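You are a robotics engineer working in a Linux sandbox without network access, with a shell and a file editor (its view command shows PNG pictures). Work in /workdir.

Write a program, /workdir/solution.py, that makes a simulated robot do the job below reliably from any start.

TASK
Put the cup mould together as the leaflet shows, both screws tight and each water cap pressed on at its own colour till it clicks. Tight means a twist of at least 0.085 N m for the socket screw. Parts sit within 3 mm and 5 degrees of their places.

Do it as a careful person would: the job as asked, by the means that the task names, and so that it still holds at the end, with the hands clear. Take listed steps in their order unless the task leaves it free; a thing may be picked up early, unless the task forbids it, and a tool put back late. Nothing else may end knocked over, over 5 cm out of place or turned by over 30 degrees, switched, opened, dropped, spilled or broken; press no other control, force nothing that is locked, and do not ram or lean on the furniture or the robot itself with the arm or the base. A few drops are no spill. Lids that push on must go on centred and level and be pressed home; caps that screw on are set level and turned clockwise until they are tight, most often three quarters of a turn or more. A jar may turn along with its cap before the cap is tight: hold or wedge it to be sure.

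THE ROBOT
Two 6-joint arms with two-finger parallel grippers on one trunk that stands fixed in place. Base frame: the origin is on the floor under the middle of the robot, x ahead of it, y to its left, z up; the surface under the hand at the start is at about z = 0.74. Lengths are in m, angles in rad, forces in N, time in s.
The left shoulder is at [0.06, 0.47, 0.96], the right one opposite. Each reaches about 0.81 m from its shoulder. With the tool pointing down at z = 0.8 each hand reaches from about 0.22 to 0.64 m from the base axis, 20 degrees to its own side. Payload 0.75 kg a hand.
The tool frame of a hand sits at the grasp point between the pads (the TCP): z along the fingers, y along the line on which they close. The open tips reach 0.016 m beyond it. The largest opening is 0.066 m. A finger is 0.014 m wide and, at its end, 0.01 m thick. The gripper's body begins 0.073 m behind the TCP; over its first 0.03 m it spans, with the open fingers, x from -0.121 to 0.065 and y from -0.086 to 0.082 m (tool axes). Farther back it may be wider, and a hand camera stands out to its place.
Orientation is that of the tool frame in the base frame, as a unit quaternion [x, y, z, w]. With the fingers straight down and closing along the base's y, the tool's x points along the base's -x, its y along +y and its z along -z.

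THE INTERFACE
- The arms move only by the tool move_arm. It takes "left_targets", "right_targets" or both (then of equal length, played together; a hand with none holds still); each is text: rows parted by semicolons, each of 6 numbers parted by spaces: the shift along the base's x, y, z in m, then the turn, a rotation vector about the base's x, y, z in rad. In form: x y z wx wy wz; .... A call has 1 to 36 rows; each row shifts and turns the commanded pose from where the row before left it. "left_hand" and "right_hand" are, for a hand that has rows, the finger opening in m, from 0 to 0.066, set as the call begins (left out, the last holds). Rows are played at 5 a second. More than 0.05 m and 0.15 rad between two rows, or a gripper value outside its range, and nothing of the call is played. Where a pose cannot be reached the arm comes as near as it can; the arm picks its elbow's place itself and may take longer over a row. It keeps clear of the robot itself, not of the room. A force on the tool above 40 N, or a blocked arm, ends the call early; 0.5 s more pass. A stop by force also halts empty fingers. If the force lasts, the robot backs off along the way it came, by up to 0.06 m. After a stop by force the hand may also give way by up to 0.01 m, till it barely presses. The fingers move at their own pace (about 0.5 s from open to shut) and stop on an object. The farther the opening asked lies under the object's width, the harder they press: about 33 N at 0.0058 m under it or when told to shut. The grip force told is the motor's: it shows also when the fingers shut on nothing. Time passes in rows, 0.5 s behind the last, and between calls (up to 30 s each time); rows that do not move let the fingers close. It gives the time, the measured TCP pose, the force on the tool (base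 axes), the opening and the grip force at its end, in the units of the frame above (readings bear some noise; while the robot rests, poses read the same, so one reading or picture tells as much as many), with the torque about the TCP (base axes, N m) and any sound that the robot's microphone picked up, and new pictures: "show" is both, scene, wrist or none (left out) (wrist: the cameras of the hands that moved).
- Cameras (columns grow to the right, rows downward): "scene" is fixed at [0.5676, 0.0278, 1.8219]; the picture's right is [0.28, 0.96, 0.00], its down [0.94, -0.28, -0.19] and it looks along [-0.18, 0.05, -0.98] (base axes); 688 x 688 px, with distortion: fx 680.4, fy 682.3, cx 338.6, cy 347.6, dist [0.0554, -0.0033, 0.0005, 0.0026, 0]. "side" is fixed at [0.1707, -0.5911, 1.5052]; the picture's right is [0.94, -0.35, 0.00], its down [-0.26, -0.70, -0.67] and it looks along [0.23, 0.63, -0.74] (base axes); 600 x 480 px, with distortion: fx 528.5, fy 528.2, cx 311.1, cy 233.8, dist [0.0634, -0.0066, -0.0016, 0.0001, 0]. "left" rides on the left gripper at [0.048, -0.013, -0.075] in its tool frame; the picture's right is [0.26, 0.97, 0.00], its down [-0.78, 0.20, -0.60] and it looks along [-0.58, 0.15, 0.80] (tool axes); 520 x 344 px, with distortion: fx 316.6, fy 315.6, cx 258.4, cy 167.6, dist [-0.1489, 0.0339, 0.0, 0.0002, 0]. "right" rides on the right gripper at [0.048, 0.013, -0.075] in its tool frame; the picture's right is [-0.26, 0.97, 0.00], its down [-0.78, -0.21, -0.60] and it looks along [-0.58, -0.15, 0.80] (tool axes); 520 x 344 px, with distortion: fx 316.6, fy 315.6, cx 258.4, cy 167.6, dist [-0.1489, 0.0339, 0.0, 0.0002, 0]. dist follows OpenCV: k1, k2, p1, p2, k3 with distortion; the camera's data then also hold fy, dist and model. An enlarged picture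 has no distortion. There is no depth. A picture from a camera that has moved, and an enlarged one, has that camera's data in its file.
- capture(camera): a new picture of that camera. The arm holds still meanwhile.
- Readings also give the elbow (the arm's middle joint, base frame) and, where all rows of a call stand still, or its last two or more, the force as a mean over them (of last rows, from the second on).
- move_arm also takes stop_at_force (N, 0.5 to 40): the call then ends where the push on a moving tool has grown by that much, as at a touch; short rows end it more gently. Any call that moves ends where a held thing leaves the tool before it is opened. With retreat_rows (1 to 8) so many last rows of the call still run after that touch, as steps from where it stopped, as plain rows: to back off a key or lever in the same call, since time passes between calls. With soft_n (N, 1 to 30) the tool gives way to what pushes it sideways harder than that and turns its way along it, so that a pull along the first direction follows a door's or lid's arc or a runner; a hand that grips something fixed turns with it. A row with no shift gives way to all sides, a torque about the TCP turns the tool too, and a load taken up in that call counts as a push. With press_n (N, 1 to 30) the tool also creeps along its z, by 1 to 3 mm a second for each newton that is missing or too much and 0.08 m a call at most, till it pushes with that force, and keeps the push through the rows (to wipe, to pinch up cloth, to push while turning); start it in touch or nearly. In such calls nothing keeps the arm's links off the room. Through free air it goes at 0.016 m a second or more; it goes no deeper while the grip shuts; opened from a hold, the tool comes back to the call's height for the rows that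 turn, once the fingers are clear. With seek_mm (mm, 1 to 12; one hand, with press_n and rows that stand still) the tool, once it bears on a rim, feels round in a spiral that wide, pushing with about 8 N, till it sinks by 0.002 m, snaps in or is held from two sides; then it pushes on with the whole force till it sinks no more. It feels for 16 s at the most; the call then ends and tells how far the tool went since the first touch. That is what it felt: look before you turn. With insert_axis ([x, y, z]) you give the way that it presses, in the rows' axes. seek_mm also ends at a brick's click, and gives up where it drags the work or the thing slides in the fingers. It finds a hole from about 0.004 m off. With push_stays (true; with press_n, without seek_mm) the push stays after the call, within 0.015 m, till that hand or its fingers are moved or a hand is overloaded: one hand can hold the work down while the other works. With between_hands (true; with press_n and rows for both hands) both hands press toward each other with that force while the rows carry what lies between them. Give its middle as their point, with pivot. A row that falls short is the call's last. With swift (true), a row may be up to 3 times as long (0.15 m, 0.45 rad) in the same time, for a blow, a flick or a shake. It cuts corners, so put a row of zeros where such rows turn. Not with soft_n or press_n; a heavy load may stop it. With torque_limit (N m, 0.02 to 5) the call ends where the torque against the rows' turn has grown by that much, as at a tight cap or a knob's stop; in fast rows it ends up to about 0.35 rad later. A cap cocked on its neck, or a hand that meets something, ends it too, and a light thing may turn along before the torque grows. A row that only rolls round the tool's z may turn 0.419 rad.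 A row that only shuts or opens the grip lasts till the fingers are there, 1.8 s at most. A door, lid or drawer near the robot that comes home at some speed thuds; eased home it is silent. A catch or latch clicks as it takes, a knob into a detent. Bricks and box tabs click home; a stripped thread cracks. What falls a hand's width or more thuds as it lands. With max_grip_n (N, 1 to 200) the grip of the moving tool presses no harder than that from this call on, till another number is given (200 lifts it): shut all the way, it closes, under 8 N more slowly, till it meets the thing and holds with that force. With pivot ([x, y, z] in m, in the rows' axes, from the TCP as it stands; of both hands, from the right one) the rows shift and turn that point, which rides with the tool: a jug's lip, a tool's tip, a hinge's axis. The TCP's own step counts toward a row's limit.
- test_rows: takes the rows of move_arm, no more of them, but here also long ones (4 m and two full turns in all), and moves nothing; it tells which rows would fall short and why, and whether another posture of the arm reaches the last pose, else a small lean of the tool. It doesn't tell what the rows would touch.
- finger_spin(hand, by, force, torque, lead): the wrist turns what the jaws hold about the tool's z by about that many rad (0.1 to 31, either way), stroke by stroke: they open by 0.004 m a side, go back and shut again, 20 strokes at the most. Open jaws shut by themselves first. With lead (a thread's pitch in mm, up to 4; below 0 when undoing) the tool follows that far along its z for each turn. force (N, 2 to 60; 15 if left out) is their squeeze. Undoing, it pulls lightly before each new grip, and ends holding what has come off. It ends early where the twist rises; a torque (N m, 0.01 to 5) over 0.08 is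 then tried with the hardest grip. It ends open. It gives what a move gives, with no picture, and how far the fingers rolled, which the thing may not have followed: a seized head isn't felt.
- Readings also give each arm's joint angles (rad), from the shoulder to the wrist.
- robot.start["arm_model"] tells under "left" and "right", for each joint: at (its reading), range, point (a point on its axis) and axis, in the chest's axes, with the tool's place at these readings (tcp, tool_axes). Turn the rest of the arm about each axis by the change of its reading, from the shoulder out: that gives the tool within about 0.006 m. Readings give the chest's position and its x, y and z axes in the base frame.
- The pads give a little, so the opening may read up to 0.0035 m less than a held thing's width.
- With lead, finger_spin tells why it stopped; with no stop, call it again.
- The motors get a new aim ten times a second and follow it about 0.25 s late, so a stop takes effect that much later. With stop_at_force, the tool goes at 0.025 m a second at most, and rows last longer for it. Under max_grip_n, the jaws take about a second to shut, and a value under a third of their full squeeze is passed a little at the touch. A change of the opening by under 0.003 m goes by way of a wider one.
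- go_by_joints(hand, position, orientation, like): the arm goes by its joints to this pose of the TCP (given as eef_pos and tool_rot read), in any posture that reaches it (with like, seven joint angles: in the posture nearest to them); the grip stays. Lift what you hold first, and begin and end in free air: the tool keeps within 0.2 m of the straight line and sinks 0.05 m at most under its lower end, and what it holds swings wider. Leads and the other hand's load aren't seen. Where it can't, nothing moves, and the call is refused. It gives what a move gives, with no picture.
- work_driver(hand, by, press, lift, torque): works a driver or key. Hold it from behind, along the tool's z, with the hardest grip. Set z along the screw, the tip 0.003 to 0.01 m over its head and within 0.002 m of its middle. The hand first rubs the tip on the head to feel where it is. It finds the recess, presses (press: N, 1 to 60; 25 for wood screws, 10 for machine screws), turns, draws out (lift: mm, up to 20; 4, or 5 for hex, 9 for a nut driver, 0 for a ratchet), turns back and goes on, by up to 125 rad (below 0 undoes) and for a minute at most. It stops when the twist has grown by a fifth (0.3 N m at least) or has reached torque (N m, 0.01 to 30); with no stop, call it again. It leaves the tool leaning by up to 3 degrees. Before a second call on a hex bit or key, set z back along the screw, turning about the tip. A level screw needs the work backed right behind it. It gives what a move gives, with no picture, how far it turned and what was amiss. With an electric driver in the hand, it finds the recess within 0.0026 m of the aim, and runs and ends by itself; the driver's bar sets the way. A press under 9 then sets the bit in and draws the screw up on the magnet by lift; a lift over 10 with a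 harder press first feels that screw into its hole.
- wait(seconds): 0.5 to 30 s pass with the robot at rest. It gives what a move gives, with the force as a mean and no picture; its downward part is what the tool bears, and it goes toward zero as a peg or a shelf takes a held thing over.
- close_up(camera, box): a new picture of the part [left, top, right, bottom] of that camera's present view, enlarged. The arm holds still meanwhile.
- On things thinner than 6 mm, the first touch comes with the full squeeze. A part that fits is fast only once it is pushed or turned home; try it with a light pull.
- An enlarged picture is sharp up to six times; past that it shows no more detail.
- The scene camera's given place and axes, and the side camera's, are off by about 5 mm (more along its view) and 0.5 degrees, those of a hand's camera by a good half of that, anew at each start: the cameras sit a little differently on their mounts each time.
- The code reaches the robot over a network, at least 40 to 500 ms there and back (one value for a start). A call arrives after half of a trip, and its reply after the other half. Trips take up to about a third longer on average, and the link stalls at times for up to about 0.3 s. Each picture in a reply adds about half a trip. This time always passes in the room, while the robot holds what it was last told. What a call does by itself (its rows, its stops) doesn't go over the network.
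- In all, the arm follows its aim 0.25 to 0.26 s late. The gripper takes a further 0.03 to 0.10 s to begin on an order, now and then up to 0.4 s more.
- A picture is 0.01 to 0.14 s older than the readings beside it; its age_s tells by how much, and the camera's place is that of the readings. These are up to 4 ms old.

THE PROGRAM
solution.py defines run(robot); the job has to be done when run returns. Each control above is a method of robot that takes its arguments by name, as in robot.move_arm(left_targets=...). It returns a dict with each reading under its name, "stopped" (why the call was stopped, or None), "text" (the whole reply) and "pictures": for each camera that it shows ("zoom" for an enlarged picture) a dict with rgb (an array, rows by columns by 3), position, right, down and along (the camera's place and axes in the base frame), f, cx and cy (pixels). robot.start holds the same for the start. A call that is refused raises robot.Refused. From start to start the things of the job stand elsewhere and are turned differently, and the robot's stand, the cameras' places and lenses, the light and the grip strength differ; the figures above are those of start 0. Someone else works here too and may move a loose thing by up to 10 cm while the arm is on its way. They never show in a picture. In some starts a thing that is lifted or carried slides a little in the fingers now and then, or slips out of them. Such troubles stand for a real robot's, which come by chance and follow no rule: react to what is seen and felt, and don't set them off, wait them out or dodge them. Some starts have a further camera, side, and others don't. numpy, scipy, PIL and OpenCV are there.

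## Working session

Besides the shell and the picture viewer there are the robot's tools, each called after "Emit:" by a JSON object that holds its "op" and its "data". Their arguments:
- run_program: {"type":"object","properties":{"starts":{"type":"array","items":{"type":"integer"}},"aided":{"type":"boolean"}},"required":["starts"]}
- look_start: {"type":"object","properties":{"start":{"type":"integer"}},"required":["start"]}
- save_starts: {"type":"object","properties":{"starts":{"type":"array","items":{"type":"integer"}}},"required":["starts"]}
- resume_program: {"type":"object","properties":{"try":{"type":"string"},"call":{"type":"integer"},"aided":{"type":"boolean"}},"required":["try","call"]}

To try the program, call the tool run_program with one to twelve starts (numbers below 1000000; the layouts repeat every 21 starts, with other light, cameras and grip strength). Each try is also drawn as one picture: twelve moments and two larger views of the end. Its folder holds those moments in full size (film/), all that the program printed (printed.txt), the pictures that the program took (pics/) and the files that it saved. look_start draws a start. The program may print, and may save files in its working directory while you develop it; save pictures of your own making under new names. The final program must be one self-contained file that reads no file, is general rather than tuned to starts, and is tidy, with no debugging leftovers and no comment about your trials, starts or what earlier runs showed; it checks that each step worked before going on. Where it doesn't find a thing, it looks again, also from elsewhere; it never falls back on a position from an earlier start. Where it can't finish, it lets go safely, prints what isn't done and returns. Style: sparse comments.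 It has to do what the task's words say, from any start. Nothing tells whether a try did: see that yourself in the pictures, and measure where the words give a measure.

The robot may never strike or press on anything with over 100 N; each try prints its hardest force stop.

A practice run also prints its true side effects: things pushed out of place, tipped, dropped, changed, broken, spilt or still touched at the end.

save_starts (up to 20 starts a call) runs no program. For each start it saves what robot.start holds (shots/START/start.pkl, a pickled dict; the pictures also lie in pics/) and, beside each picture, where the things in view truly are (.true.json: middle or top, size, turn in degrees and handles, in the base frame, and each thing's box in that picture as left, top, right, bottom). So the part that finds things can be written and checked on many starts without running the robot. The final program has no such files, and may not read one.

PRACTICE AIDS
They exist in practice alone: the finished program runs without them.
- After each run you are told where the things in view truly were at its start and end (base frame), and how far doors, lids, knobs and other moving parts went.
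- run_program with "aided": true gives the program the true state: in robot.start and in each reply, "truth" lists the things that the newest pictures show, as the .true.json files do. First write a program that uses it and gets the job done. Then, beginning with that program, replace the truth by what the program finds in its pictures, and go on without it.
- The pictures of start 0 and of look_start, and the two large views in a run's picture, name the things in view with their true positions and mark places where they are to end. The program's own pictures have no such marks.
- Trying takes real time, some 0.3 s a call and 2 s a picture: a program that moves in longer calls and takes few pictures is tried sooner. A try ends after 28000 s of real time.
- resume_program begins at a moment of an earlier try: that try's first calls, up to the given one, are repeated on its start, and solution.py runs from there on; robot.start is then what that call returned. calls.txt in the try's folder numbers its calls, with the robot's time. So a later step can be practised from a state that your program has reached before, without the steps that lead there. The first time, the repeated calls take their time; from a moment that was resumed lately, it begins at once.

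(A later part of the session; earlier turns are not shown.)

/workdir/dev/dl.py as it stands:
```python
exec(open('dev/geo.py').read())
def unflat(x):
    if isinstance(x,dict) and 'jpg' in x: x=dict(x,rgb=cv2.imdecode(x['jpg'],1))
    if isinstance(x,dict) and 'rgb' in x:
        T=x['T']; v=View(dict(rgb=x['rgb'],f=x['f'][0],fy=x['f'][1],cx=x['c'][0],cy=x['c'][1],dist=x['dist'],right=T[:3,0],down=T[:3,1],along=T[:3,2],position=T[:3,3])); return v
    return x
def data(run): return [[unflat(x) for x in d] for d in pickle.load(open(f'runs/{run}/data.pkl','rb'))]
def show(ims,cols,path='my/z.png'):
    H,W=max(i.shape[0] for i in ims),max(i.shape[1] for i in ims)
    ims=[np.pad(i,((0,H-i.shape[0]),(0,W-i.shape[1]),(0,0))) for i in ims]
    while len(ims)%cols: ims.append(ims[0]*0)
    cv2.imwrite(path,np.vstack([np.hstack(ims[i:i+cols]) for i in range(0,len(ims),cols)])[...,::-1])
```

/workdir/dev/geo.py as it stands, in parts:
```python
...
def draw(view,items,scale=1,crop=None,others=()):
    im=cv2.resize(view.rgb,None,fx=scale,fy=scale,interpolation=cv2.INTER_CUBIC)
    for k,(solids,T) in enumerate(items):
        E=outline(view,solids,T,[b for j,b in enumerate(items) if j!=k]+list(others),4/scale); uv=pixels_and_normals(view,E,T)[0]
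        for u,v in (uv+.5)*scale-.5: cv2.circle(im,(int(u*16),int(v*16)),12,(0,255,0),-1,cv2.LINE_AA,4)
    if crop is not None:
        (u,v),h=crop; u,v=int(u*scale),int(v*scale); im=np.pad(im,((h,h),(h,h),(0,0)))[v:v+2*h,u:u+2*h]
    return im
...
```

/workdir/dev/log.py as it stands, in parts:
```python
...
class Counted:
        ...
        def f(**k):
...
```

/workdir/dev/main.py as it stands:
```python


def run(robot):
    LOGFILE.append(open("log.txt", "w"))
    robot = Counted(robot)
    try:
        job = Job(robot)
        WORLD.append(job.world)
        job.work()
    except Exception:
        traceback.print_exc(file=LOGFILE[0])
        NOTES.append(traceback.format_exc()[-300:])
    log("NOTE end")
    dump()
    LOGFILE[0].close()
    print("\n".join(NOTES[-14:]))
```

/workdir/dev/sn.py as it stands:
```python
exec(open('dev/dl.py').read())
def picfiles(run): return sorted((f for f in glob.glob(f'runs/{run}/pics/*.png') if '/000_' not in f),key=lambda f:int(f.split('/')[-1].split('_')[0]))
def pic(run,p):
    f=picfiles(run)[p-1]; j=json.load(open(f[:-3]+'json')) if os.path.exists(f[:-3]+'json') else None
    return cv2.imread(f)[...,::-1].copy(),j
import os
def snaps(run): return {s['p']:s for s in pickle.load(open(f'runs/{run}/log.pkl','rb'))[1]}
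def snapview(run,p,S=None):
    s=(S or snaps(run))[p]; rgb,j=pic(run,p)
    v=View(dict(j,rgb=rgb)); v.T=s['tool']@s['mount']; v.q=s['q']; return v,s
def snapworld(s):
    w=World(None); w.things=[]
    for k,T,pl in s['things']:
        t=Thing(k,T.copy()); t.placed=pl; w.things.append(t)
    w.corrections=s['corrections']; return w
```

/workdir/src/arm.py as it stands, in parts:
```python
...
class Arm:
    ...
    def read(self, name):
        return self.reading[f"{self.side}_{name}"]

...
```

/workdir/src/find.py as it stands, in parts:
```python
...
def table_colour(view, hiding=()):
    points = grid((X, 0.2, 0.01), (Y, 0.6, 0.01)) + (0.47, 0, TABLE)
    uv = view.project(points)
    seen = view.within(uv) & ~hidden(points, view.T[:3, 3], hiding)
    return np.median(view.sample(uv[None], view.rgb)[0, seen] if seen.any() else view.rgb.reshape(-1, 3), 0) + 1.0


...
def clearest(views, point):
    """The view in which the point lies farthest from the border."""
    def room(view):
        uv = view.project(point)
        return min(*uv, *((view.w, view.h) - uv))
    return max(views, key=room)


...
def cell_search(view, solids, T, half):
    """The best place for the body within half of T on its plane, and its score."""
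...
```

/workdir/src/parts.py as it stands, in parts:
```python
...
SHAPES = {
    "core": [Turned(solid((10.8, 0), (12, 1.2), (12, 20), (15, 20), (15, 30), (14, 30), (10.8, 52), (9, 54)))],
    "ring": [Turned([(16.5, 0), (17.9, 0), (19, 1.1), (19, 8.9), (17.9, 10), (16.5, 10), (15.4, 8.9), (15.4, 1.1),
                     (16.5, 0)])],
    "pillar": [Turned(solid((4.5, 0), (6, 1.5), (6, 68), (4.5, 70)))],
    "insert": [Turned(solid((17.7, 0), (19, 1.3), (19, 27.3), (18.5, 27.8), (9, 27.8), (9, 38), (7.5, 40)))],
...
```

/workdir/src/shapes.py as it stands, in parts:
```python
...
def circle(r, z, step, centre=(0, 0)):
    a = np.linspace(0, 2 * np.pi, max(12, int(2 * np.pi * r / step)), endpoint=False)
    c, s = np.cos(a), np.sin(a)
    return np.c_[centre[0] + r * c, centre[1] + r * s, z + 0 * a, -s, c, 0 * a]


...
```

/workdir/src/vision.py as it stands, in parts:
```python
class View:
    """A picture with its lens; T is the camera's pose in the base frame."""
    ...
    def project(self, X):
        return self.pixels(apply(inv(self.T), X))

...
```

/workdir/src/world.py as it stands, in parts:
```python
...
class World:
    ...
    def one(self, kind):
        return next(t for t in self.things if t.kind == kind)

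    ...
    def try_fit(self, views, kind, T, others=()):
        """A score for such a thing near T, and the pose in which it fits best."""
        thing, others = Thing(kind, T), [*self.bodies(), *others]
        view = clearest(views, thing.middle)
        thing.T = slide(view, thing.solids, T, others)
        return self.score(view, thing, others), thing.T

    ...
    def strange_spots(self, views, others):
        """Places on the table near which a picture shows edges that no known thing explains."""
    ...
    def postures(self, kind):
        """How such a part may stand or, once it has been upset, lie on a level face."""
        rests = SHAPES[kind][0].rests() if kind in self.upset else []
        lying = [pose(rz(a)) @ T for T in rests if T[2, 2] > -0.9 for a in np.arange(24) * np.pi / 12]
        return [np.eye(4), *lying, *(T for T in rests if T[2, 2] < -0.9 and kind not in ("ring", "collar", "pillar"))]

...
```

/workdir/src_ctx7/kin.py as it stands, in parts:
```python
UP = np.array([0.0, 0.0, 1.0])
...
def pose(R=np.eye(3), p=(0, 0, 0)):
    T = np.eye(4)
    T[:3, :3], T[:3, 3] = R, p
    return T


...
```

View /workdir/my/z.png

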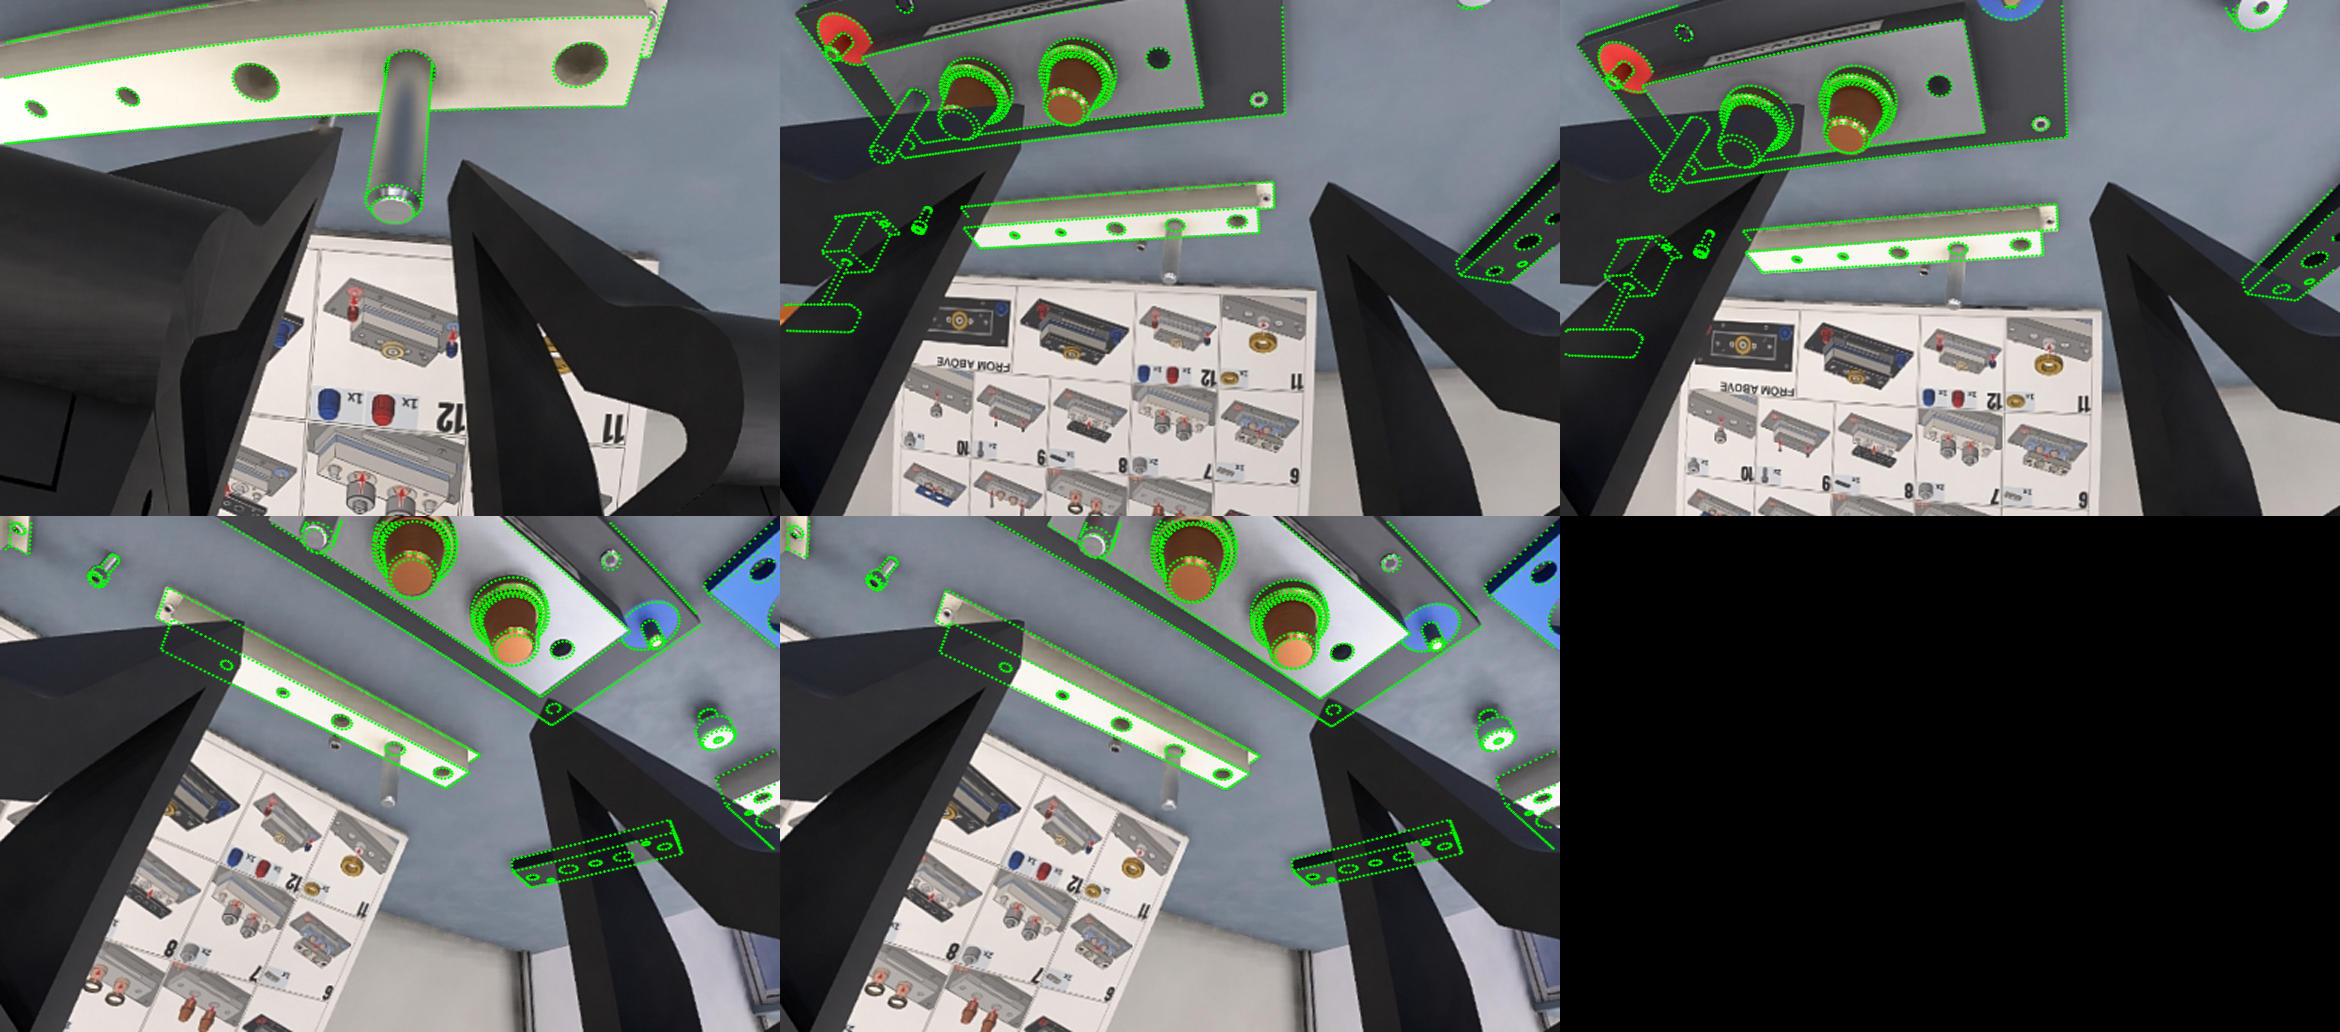

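```bash
cd /workdir && dev/L 020_start5 | grep -v "barred\|still there" | cut -c1-200 | awk '/\] insert (left|right)/{c++} c>=1' | grep -v "locate\|looking for" | awk '/TROUBLE/{t++} {print}' | sed -n '1,200p' | grep -v "hover\|ready\|touch\|rubbed\|now at\|down \|pressed\|sits\|top \|in hand" | head -90
```

```text
[314 p87 710s 544r] insert left 36.0 [(np.float64(0.9), np.float64(-0.92), 0.032, 0.055, 0.025, 0.0), (np.float64(9.5), np.float64(1.57), 0.032, 0.055, 0.05, 0.0)] [ 0.5088 -0.0975 0.74 ] [0.5245 0.15
[316 p88 720s 548r] seen insert 0.42 [ 0.5 0.1 -0. ]
[318 p89 724s 550r] seen insert 0.42 [-1.1 1.1 -0. ]
[321 p89 730s 553r] at grasp 2 [-0.8 -0.3 0.8 -9.5 0. 2.2]
[322 p89 731s 553r] gripped 0.0167 33.0 [ 0.7 0.1 0.9 -13.2 -5. 1.8]
[323 p89 735s 555r] TEXT stopped in row 14 (left hand): the held thing left the tool; the commanded pose is now the measured one
[323 p89 735s 555r] TROUBLE the left arm was stopped: stopped in row 14 (left hand): the held thing left the tool; the commanded pose is now the measured one
[327 p90 742s 590r] missing ['insert']
[329 p91 774s 625r] missing ['insert']
[331 p92 804s 652r] missing ['insert']
[333 p93 824s 674r] missing ['insert']
[335 p94 849s 703r] missing ['insert']
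[337 p95 872s 737r] missing ['insert']
[345 p102 904s 825r] missing []
[345 p102 904s 828r] insert right 8.0 [(np.float64(7.4), np.float64(0.39), 0.032, 0.055, 0.05, 0.0), (np.float64(0.0), np.float64(0.78), 0.032, 0.055, 0.025, 0.0)] [ 0.58 -0.2401 0.74 ] [ 0.5 -0.08 0.
[347 p103 945s 839r] seen insert 0.55 [-0.2 0.2 -0. ]
[349 p104 948s 840r] seen insert 0.5 [ 0.1 -0.2 -0. ]
[354 p104 957s 844r] at grasp 4 [-0.6 -0.1 0.4 1.3 5.8 -4.2]
[355 p104 958s 844r] gripped 0.0172 33.1 [-0.2 0.1 0.4 2.1 3.9 -4.2]
[356 p104 963s 846r] lifted 0.0172 [0.9, 1.0, -5.8]
[359 p106 968s 851r] wide 0.7 0.7 [ 0. -0. -0. -1. 0.3 0. ]
[361 p106 972s 853r] lowered [ 1.08 -1.27 0.1 -0.14 -0.21 0.15] [1.5, 0.5, 1.3]
[362 p107 972s 854r] standing [ 0.85 -1.2 0.09 -0.08 -0.1 0.13]
[366 p108 978s 857r] seen insert 0.62 [ 0.3 -0.4 -0. ]
[367 p108 983s 860r] insert left 29.0 [(np.float64(1.5), np.float64(-1.7), 0.032, 0.055, 0.025, 0.0), (np.float64(9.1), np.float64(1.44), 0.032, 0.055, 0.05, 0.0)] [ 0.5016 -0.0811 0.74 ] [0.5245 0.15
[371 p109 1004s 867r] seen insert 0.4 [-0.2 0.2 -0. ]
[373 p110 1006s 869r] seen insert 0.42 [ 0.2 -0.5 -0. ]
[384 p110 1027s 876r] at grasp 10 [ 0.1 0.1 -4. -1.1 -1.5 -2.3]
[385 p110 1028s 876r] gripped 0.0173 32.7 [-0.8 1.3 -3.6 5.3 3.3 -2.3]
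[386 p110 1032s 878r] lifted 0.0173 [1.9, -3.2, -4.4]
[387 p111 1032s 879r] wide 0.75 0.76 [ -0.2 0.2 -0.4 -20.9 -13.2 0.1]
[391 p113 1039s 884r] wide 0.74 0.76 [ 0.2 0. -0.2 -0.5 2.3 0. ]
[400 p114 1056s 896r] wide 0.64 0.65 [ 0.3 -0. -0.3 -0.4 -5.2 -0.1]
[405 p115 1064s 907r] wide 0.44 0.44 [-0.1 0. 0. 1.4 8.1 0. ]
[409 p116 1071s 913r] placed insert True 0.63 [ -0.7 0. 1.8 2.5 -20.2 0. ]
[410 p116 1076s 916r] insert right 8.0 [(np.float64(0.0), np.float64(0.39), 0.032, 0.055, 0.025, 0.0), (np.float64(0.0), np.float64(0.78), 0.032, 0.055, 0.025, 0.0)] [ 0.58 -0.2401 0.74 ] [ 0.5 -0.08 
[413 p117 1093s 922r] seen insert 0.0 [0. 0. 0.]
[413 p117 1093s 922r] TROUBLE the insert is not where it was
[417 p118 1102s 939r] missing ['insert']
[419 p119 1121s 962r] missing ['insert']
[421 p120 1145s 976r] missing ['insert']
[430 p127 1162s 1072r] missing ['insert']
[433 p128 1206s 1099r] missing ['insert']
[435 p129 1224s 1118r] missing ['insert']
[437 p130 1240s 1150r] missing ['insert']
[439 p131 1269s 1173r] missing ['insert']
[441 p132 1287s 1194r] missing ['insert']
[443 p133 1306s 1221r] missing ['insert']
[445 p134 1331s 1253r] missing ['insert']
[447 p135 1359s 1279r] missing ['insert']
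[449 p136 1381s 1295r] missing ['insert']
[451 p137 1394s 1309r] missing ['insert']
[453 p138 1408s 1332r] missing ['insert']
[455 p139 1429s 1372r] missing ['insert']
[460 p140 1480s 1411r] missing ['insert']
[462 p141 1507s 1456r] missing ['insert']
[464 p142 1536s 1479r] missing ['insert']
[466 p143 1554s 1505r] missing ['insert']
[468 p144 1576s 1531r] missing []
[468 p144 1576s 1532r] insert left 96.0 [(np.float64(0.8), np.float64(0.0), 0.032, 0.055, 0.036, 0.0), (np.float64(0.1), np.float64(0.0), 0.032, 0.055, 0.025, 0.0)] [0.4741 0.2017 0.7844] [0.4443 0.6 
[473 p145 1617s 1545r] seen insert 0.02 [-0. 0.1 -0. ]
[473 p145 1617s 1545r] TROUBLE the insert is not where it was
[477 p146 1630s 1567r] missing ['insert']
[479 p147 1650s 1587r] missing ['insert']
[481 p148 1672s 1621r] missing ['insert']
[489 p155 1703s 1728r] missing ['insert']
[492 p156 1747s 1758r] missing ['insert']
[494 p157 1767s 1783r] missing ['insert']
[496 p158 1788s 1809r] missing ['insert']
[498 p159 1811s 1829r] missing ['insert']
[500 p160 1827s 1852r] missing ['insert']
[502 p161 1848s 1877r] missing ['insert']
[504 p162 1871s 1916r] missing ['insert']
[506 p163 1905s 1948r] missing ['insert']
[508 p164 1931s 1968r] missing ['insert']
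[510 p165 1946s 1980r] missing []
[510 p165 1946s 1981r] TROUBLE no way to reach the insert
[512 p165 1956s 1984r] TROUBLE no way to reach the insert
[513 p165 1957s 1985r] TROUBLE no way to reach the insert
[514 p165 1959s 1985r] TROUBLE no way to reach the insert
[515 p165 1960s 1986r] TROUBLE no way to reach the insert
[516 p165 1961s 1987r] TROUBLE no way to reach the insert
[517 p165 1963s 1988r] TROUBLE no way to reach the insert
[517 p165 1963s 1988r] NOTE gave up: no way to reach the insert
[520 p165 1973s 1991r] NOTE end
```

View /workdir/runs/020_start5/film.png

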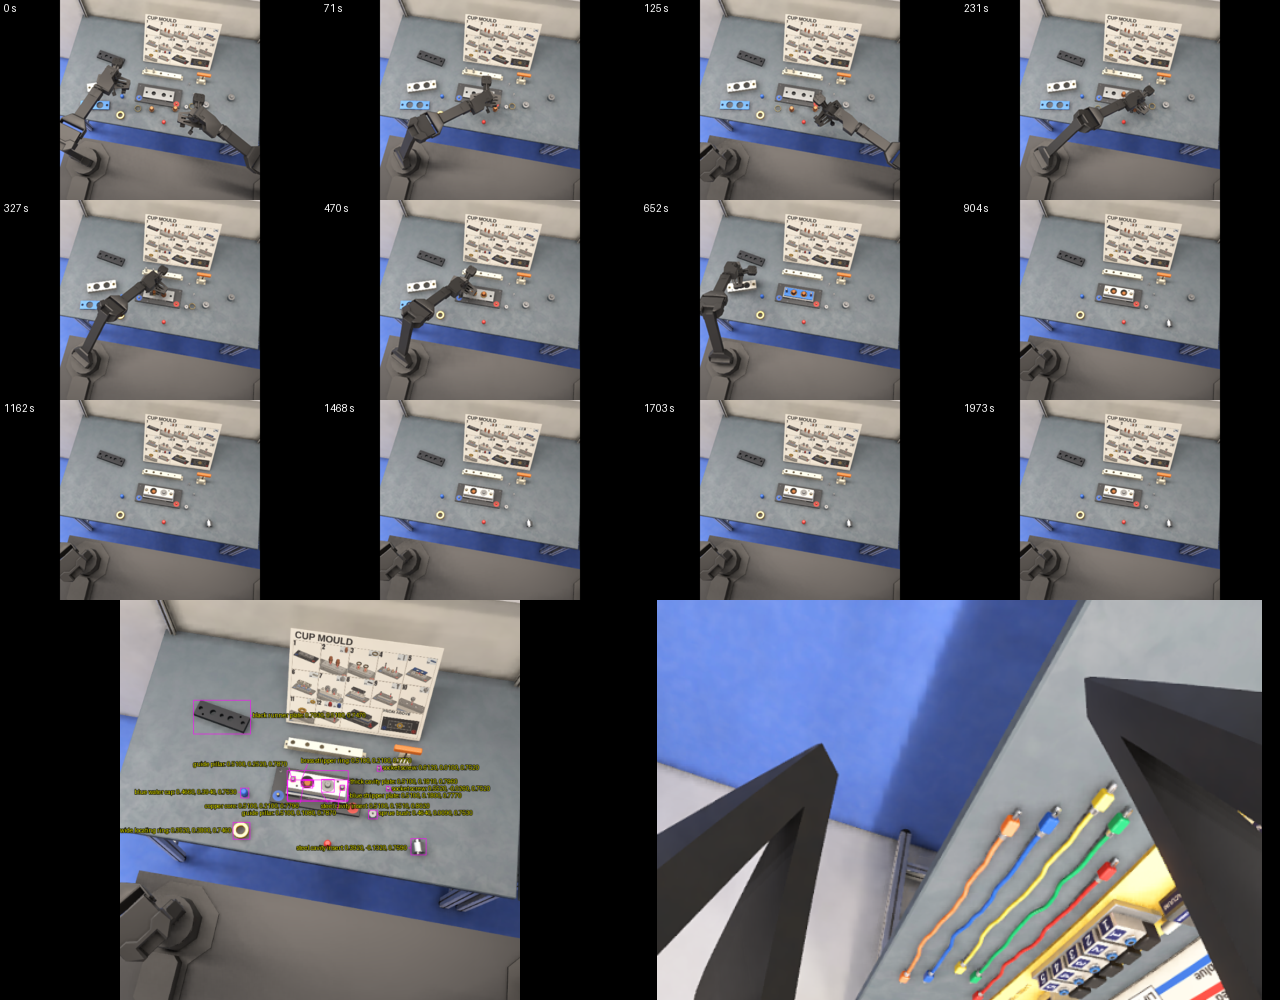

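```bash
cd /workdir && export OMP_NUM_THREADS=1 OPENBLAS_NUM_THREADS=1 && cat >> dev/sn.py <<'E'
def sceneview(run,p,corr,white=None):
    rgb,j=pic(run,p); v=View(dict(j,rgb=rgb)); v.T=corr@v.T; v.white=table_colour(v) if white is None else white; return v
E
cat > dev/m7.py <<'E'
exec(open('dev/sn.py').read())
run='020_start5'; S=snaps(run); s=S[120]; w=snapworld(s); w.upset={'insert'}
print([f.split('/')[-1] for f in picfiles(run)[:10]],[f.split('/')[-1] for f in picfiles(run)[119:128]])
C=s['corrections']['scene']; whole=sceneview(run,121,C); tiles=[sceneview(run,p,C,whole.white) for p in range(122,128)]
spots=list(w.strange_spots(tiles,[])); print(len(spots))
p=np.array([.392,-.132,.74])+(w.one('base').T[:3,3]-[.51,.18,.74])
v=clearest(tiles,p)
res=[cell_search(v,SHAPES['insert'],pose(p=p)@T,0.02) for T in w.postures('insert')]
res.sort(key=lambda r:-r[0])
for sc,T in res[:5]: print(round(sc,2),T[:3,2].round(2),T[:3,3],w.try_fit(tiles,'insert',T)[0])
ims=[]
for t in tiles:
    im=t.rgb.copy()
    for q in spots: cv2.circle(im,tuple(t.project(q).astype(int).tolist()),4,(255,0,0),-1)
    ims.append(im)
ims.append(draw(v,[(SHAPES['insert'],w.try_fit(tiles,'insert',res[0][1])[1])],4,(v.project(p+.02*UP),340)))
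show(ims,4)
E
python3 dev/m7.py
```

```text
['006_scene.png', '007_zoom.png', '008_zoom.png', '010_zoom.png', '011_zoom.png', '012_zoom.png', '013_zoom.png', '014_zoom.png', '017_left.png', '019_left.png'] ['467_right.png', '470_scene.png', '471_zoom.png', '472_zoom.png', '473_zoom.png', '474_zoom.png', '475_zoom.png', '476_zoom.png', '479_left.png']
198
0.58 [0.97 0.26 0.  ] [ 0.3842 -0.1322  0.759 ] 0.5085909366607666
0.51 [ 0.37 -0.64 -0.67] [ 0.3918 -0.1198  0.7724] 0.4297786056995392
0.49 [ 0.19 -0.72 -0.67] [ 0.3928 -0.1187  0.7724] 0.41736140847206116
0.45 [-0.97 -0.26  0.  ] [ 0.4126 -0.1259  0.759 ] 0.3697931170463562
0.45 [1. 0. 0.] [ 0.3837 -0.1281  0.759 ] 0.5067055821418762
```

View /workdir/my/z.png

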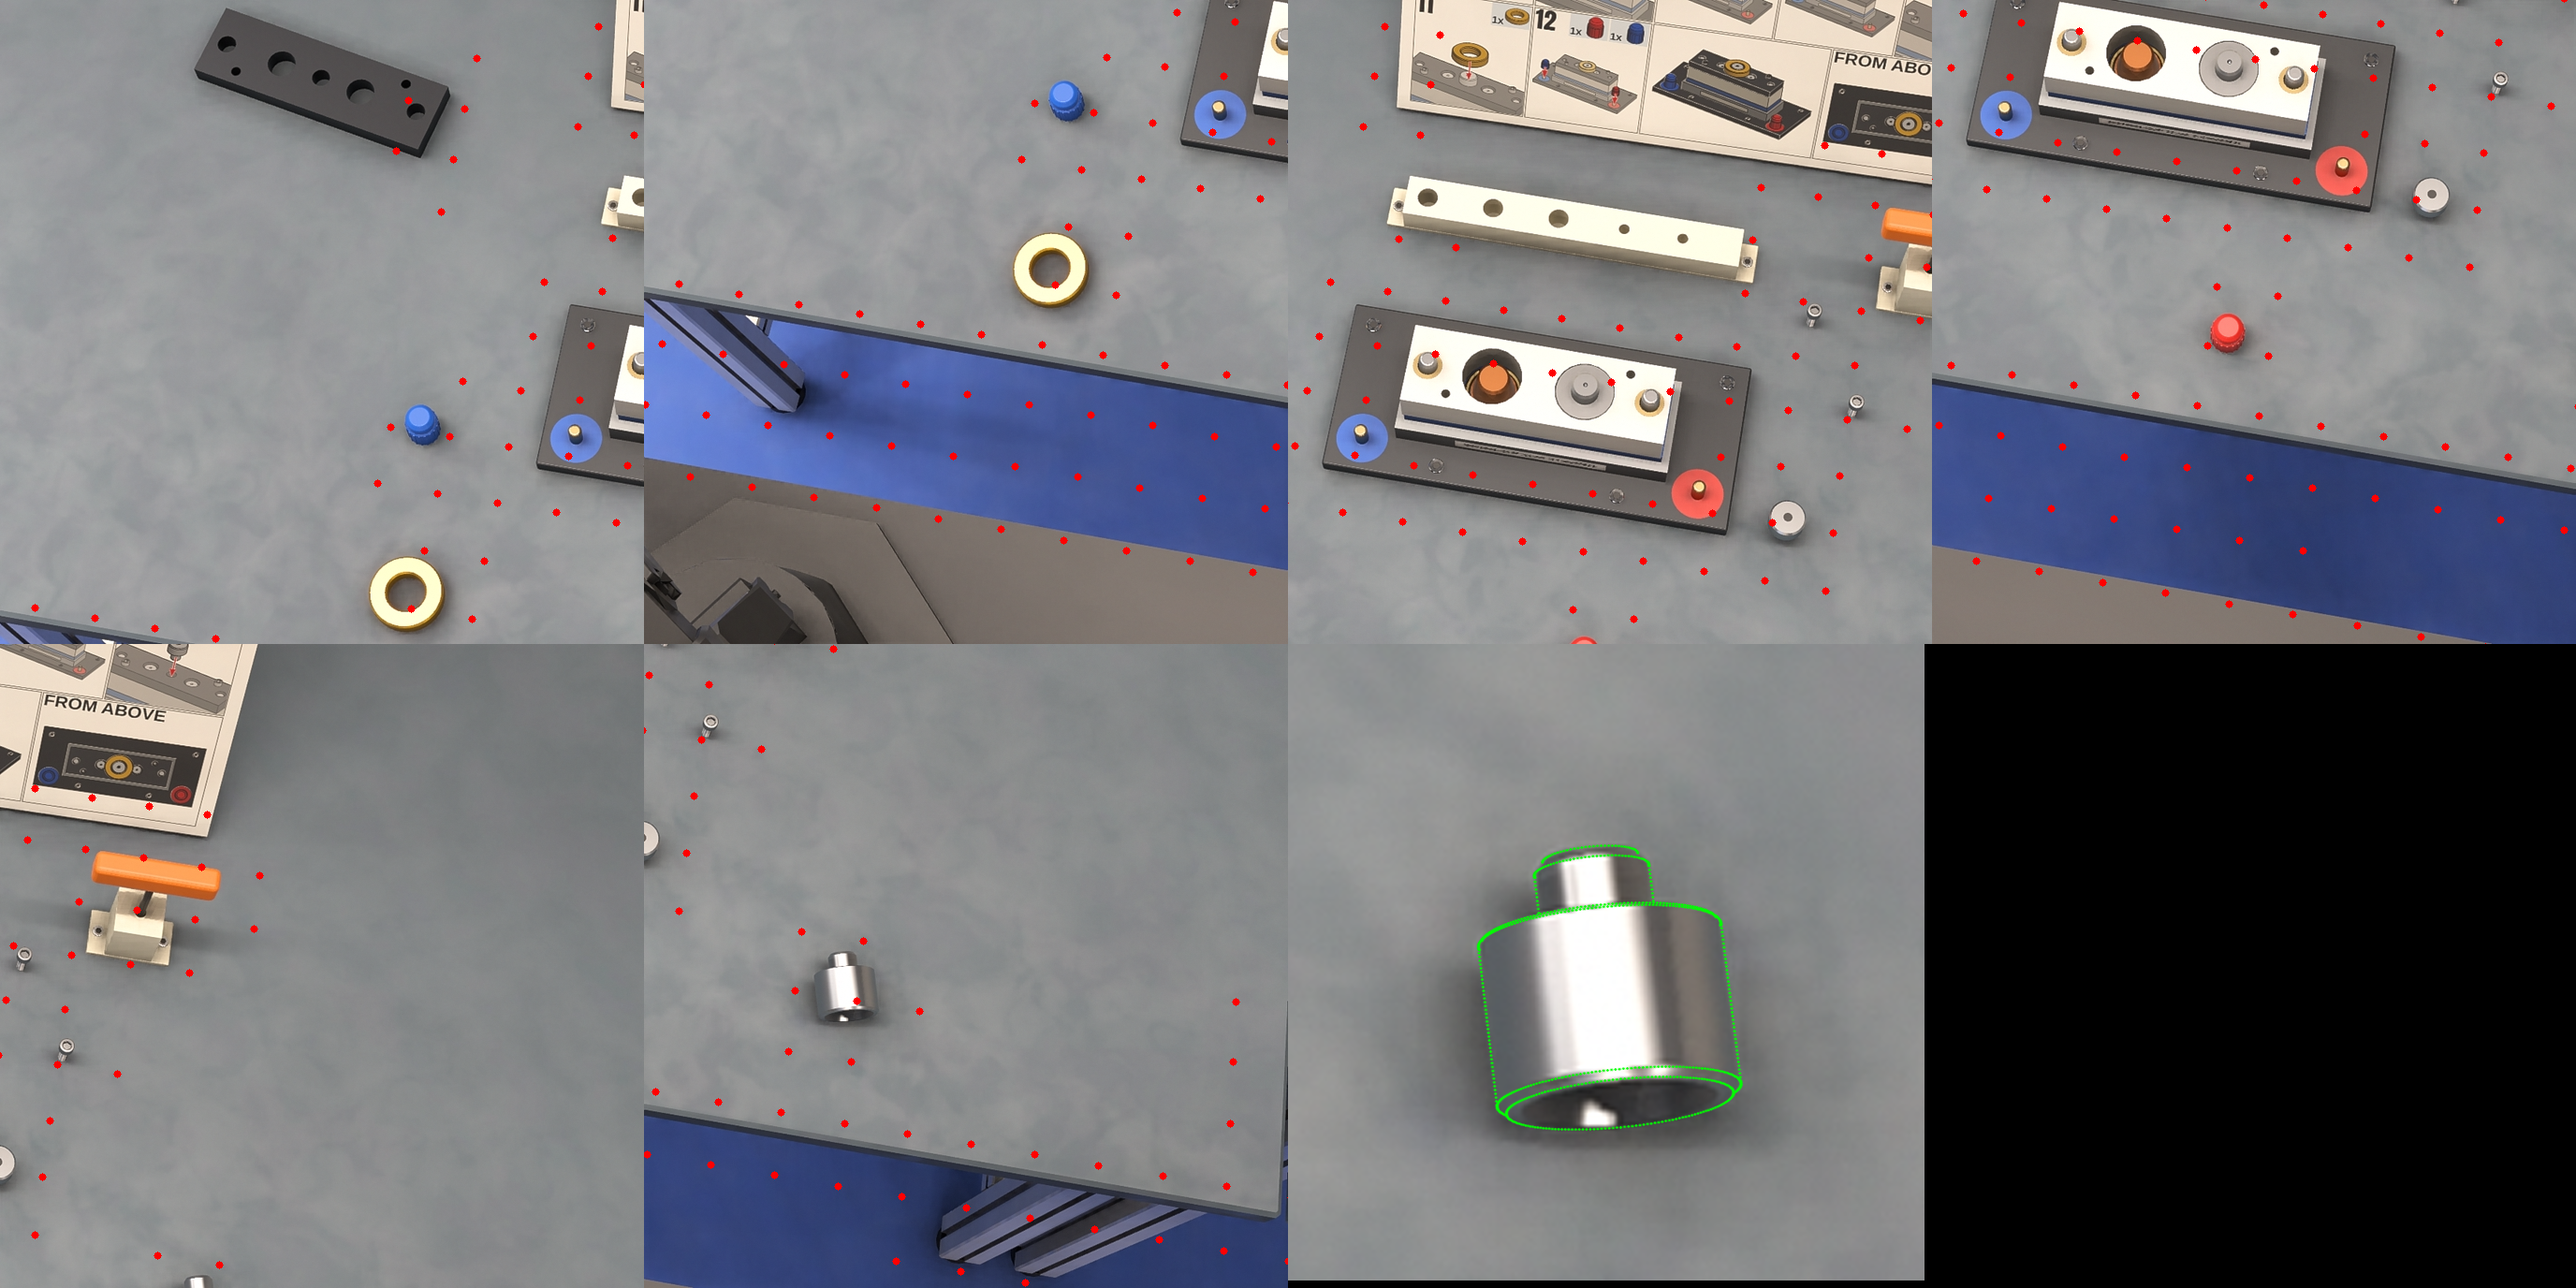

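```bash
cd /workdir; wc -l src/*.py dev/head.py dev/main.py dev/log.py; cat dev/head.py src/parts.py
```

```text
   371 src/arm.py
    31 src/exp_common.py
    33 src/exp_common2.py
   148 src/find.py
   224 src/fitter.py
   223 src/job.py
    98 src/kin.py
   221 src/order.py
    51 src/parts.py
   261 src/plan.py
   195 src/scout.py
   177 src/shapes.py
   181 src/vision.py
   264 src/world.py
    11 dev/head.py
    16 dev/main.py
    42 dev/log.py
  2547 total
import re
from collections import Counter, namedtuple
from functools import lru_cache
from itertools import combinations, product

import cv2
import numpy as np
from scipy.linalg import null_space
from scipy.ndimage import map_coordinates
from scipy.spatial import ConvexHull, cKDTree
from scipy.spatial.transform import Rotation
SCREW_HOLE = (57, 17)
NIPPLE = (112, -36)
KEY, KEY_FOOT, HOLDER = 108, 4, 45
MASS = {"stripper": 0.15, "cavity": 0.4, "runner": 0.25}
SHEET = [(-210, 0, 10), (210, 0, 10), (210, 145, 267), (-210, 145, 267)]
SHAPES = {
    "core": [Turned(solid((10.8, 0), (12, 1.2), (12, 20), (15, 20), (15, 30), (14, 30), (10.8, 52), (9, 54)))],
    "ring": [Turned([(16.5, 0), (17.9, 0), (19, 1.1), (19, 8.9), (17.9, 10), (16.5, 10), (15.4, 8.9), (15.4, 1.1),
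                     (16.5, 0)])],
    "pillar": [Turned(solid((4.5, 0), (6, 1.5), (6, 68), (4.5, 70)))],
    "insert": [Turned(solid((17.7, 0), (19, 1.3), (19, 27.3), (18.5, 27.8), (9, 27.8), (9, 38), (7.5, 40)))],
    "screw": [Turned(solid((2.3, 0), (3, 0.7), (3, 18), (5, 18), (5, 23.5), (4.5, 24)), [(3.3, 24)])],
    "bush": [Turned(solid((4.9, 0), (6, 1.1), (6, 13.5), (12, 13.5), (12, 24.3), (10.8, 25.5)), [(2.9, 25.5)])],
    "collar": [Turned([(13.6, 0), (22.8, 0), (24, 1.2), (24, 10.8), (22.8, 12), (13.6, 12), (12.4, 10.8), (12.4, 1.2),
                       (13.6, 0)])],
    **dict.fromkeys(("red cap", "blue cap"), [Turned(solid((10.9, 0), (10.9, 17.5), (9.5, 17.5), (9.5, 23.6), (6.5, 27)))]),
    "stripper": [slab(170, 52, 0, 10, pair(72, 0, 13.5) + pair(30, 0, 39.6))],
    "cavity": [slab(170, 52, 0, 28, pair(72, 0, 12.9) + pair(30, 0, 38.4) + pair(*SCREW_HOLE, 5.8))],
    "runner": [slab(170, 52, 0, 14, pair(72, 0, 12.8) + pair(30, 0, 19.3) + pair(*SCREW_HOLE, 6.7) + [(0, 0, 12.4)])],
    "base": [slab(180, 64, 12, 32, pair(72, 0, 12.4) + pair(30, 0, 24.4), foot=False),
             bevelled(269.6, 115.8, 0, 12.15, 1.1, [(s * NIPPLE[0], NIPPLE[1], 33.9) for s in (1, -1)]),
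             *[Turned(solid((4.45, 12), (4.45, 27), (3.4, 28)), at=(s * NIPPLE[0], NIPPLE[1], 0)) for s in (1, -1)],
             *[Turned(solid((4.55, 13.9), (2, 14)), at=(s * x, y, 0)) for s in (1, -1)
               for x, y in ((120, 44), (60, -47))]],
    "rack": [slab(230, 28, 2.5, 26, [(-100, 0, 13.8), (-55, 0, 13.8), (-10, 0, 13.6), (35, 0, 7.2), (75, 0, 7.2)],
                  foot=False), slab(254, 28, 0, 2.5, foot=False)],
    "holder": [slab(32, 32, 3, HOLDER, [(0, 0, 8)]), slab(56, 32, 0, 3, marks=pair(21.4, 0, 7), foot=False)],
    "key": [pebble((80.2, 16, 20), KEY - 10, 3.75), smooth([*hexagon(4.85, 0)[1:], *hexagon(4.85, KEY - 20)[1:]])],
    "leaflet": [Hull(SHEET + [(x, 150, 0) for x, _, _ in SHEET[:2]] + [(x, -4, 0) for x, _, _ in SHEET[:2]],
                     sides(SHEET))],
}
SOCKET = [socket(5.2, 20.4, 24, 6.6)]


def fingers(opening, margin=0.0):
    """Both fingers in the tool frame; with a margin they only serve to hide things."""
    out = []
    for s in (1, -1):
        def rim(x0, x1, y0, y1, z):
            corners = ((x1 + margin, y0 - margin), (x0 - margin, y0 - margin), (x0 - margin, y1 + margin),
                       (x1 + margin, y1 + margin))
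            return [np.array((x, s * (opening / MM / 2 + y), z)) for x, y in corners]
        tip, mid = rim(-0.9, 9.1, 0, 1.3, 15.3 + margin), rim(-19, 19.6, 4.7, 24.7, -38)
        lines = [(a, a + (b - a) * k) for a, b, k in zip(tip, mid, (0.8, 1, 0.1, 0.6))] + [tip[:2]]
        out.append(Hull(tip + mid, lines))
        if margin:
            out.append(Hull(mid + rim(-25, 26, 5.5, 24, -44) + rim(-28, 29, 6, 24, -50) + rim(-28, 29, 6, 24, -58)
                            + rim(-22, 22, 6, 26, -75)))
    return out
```

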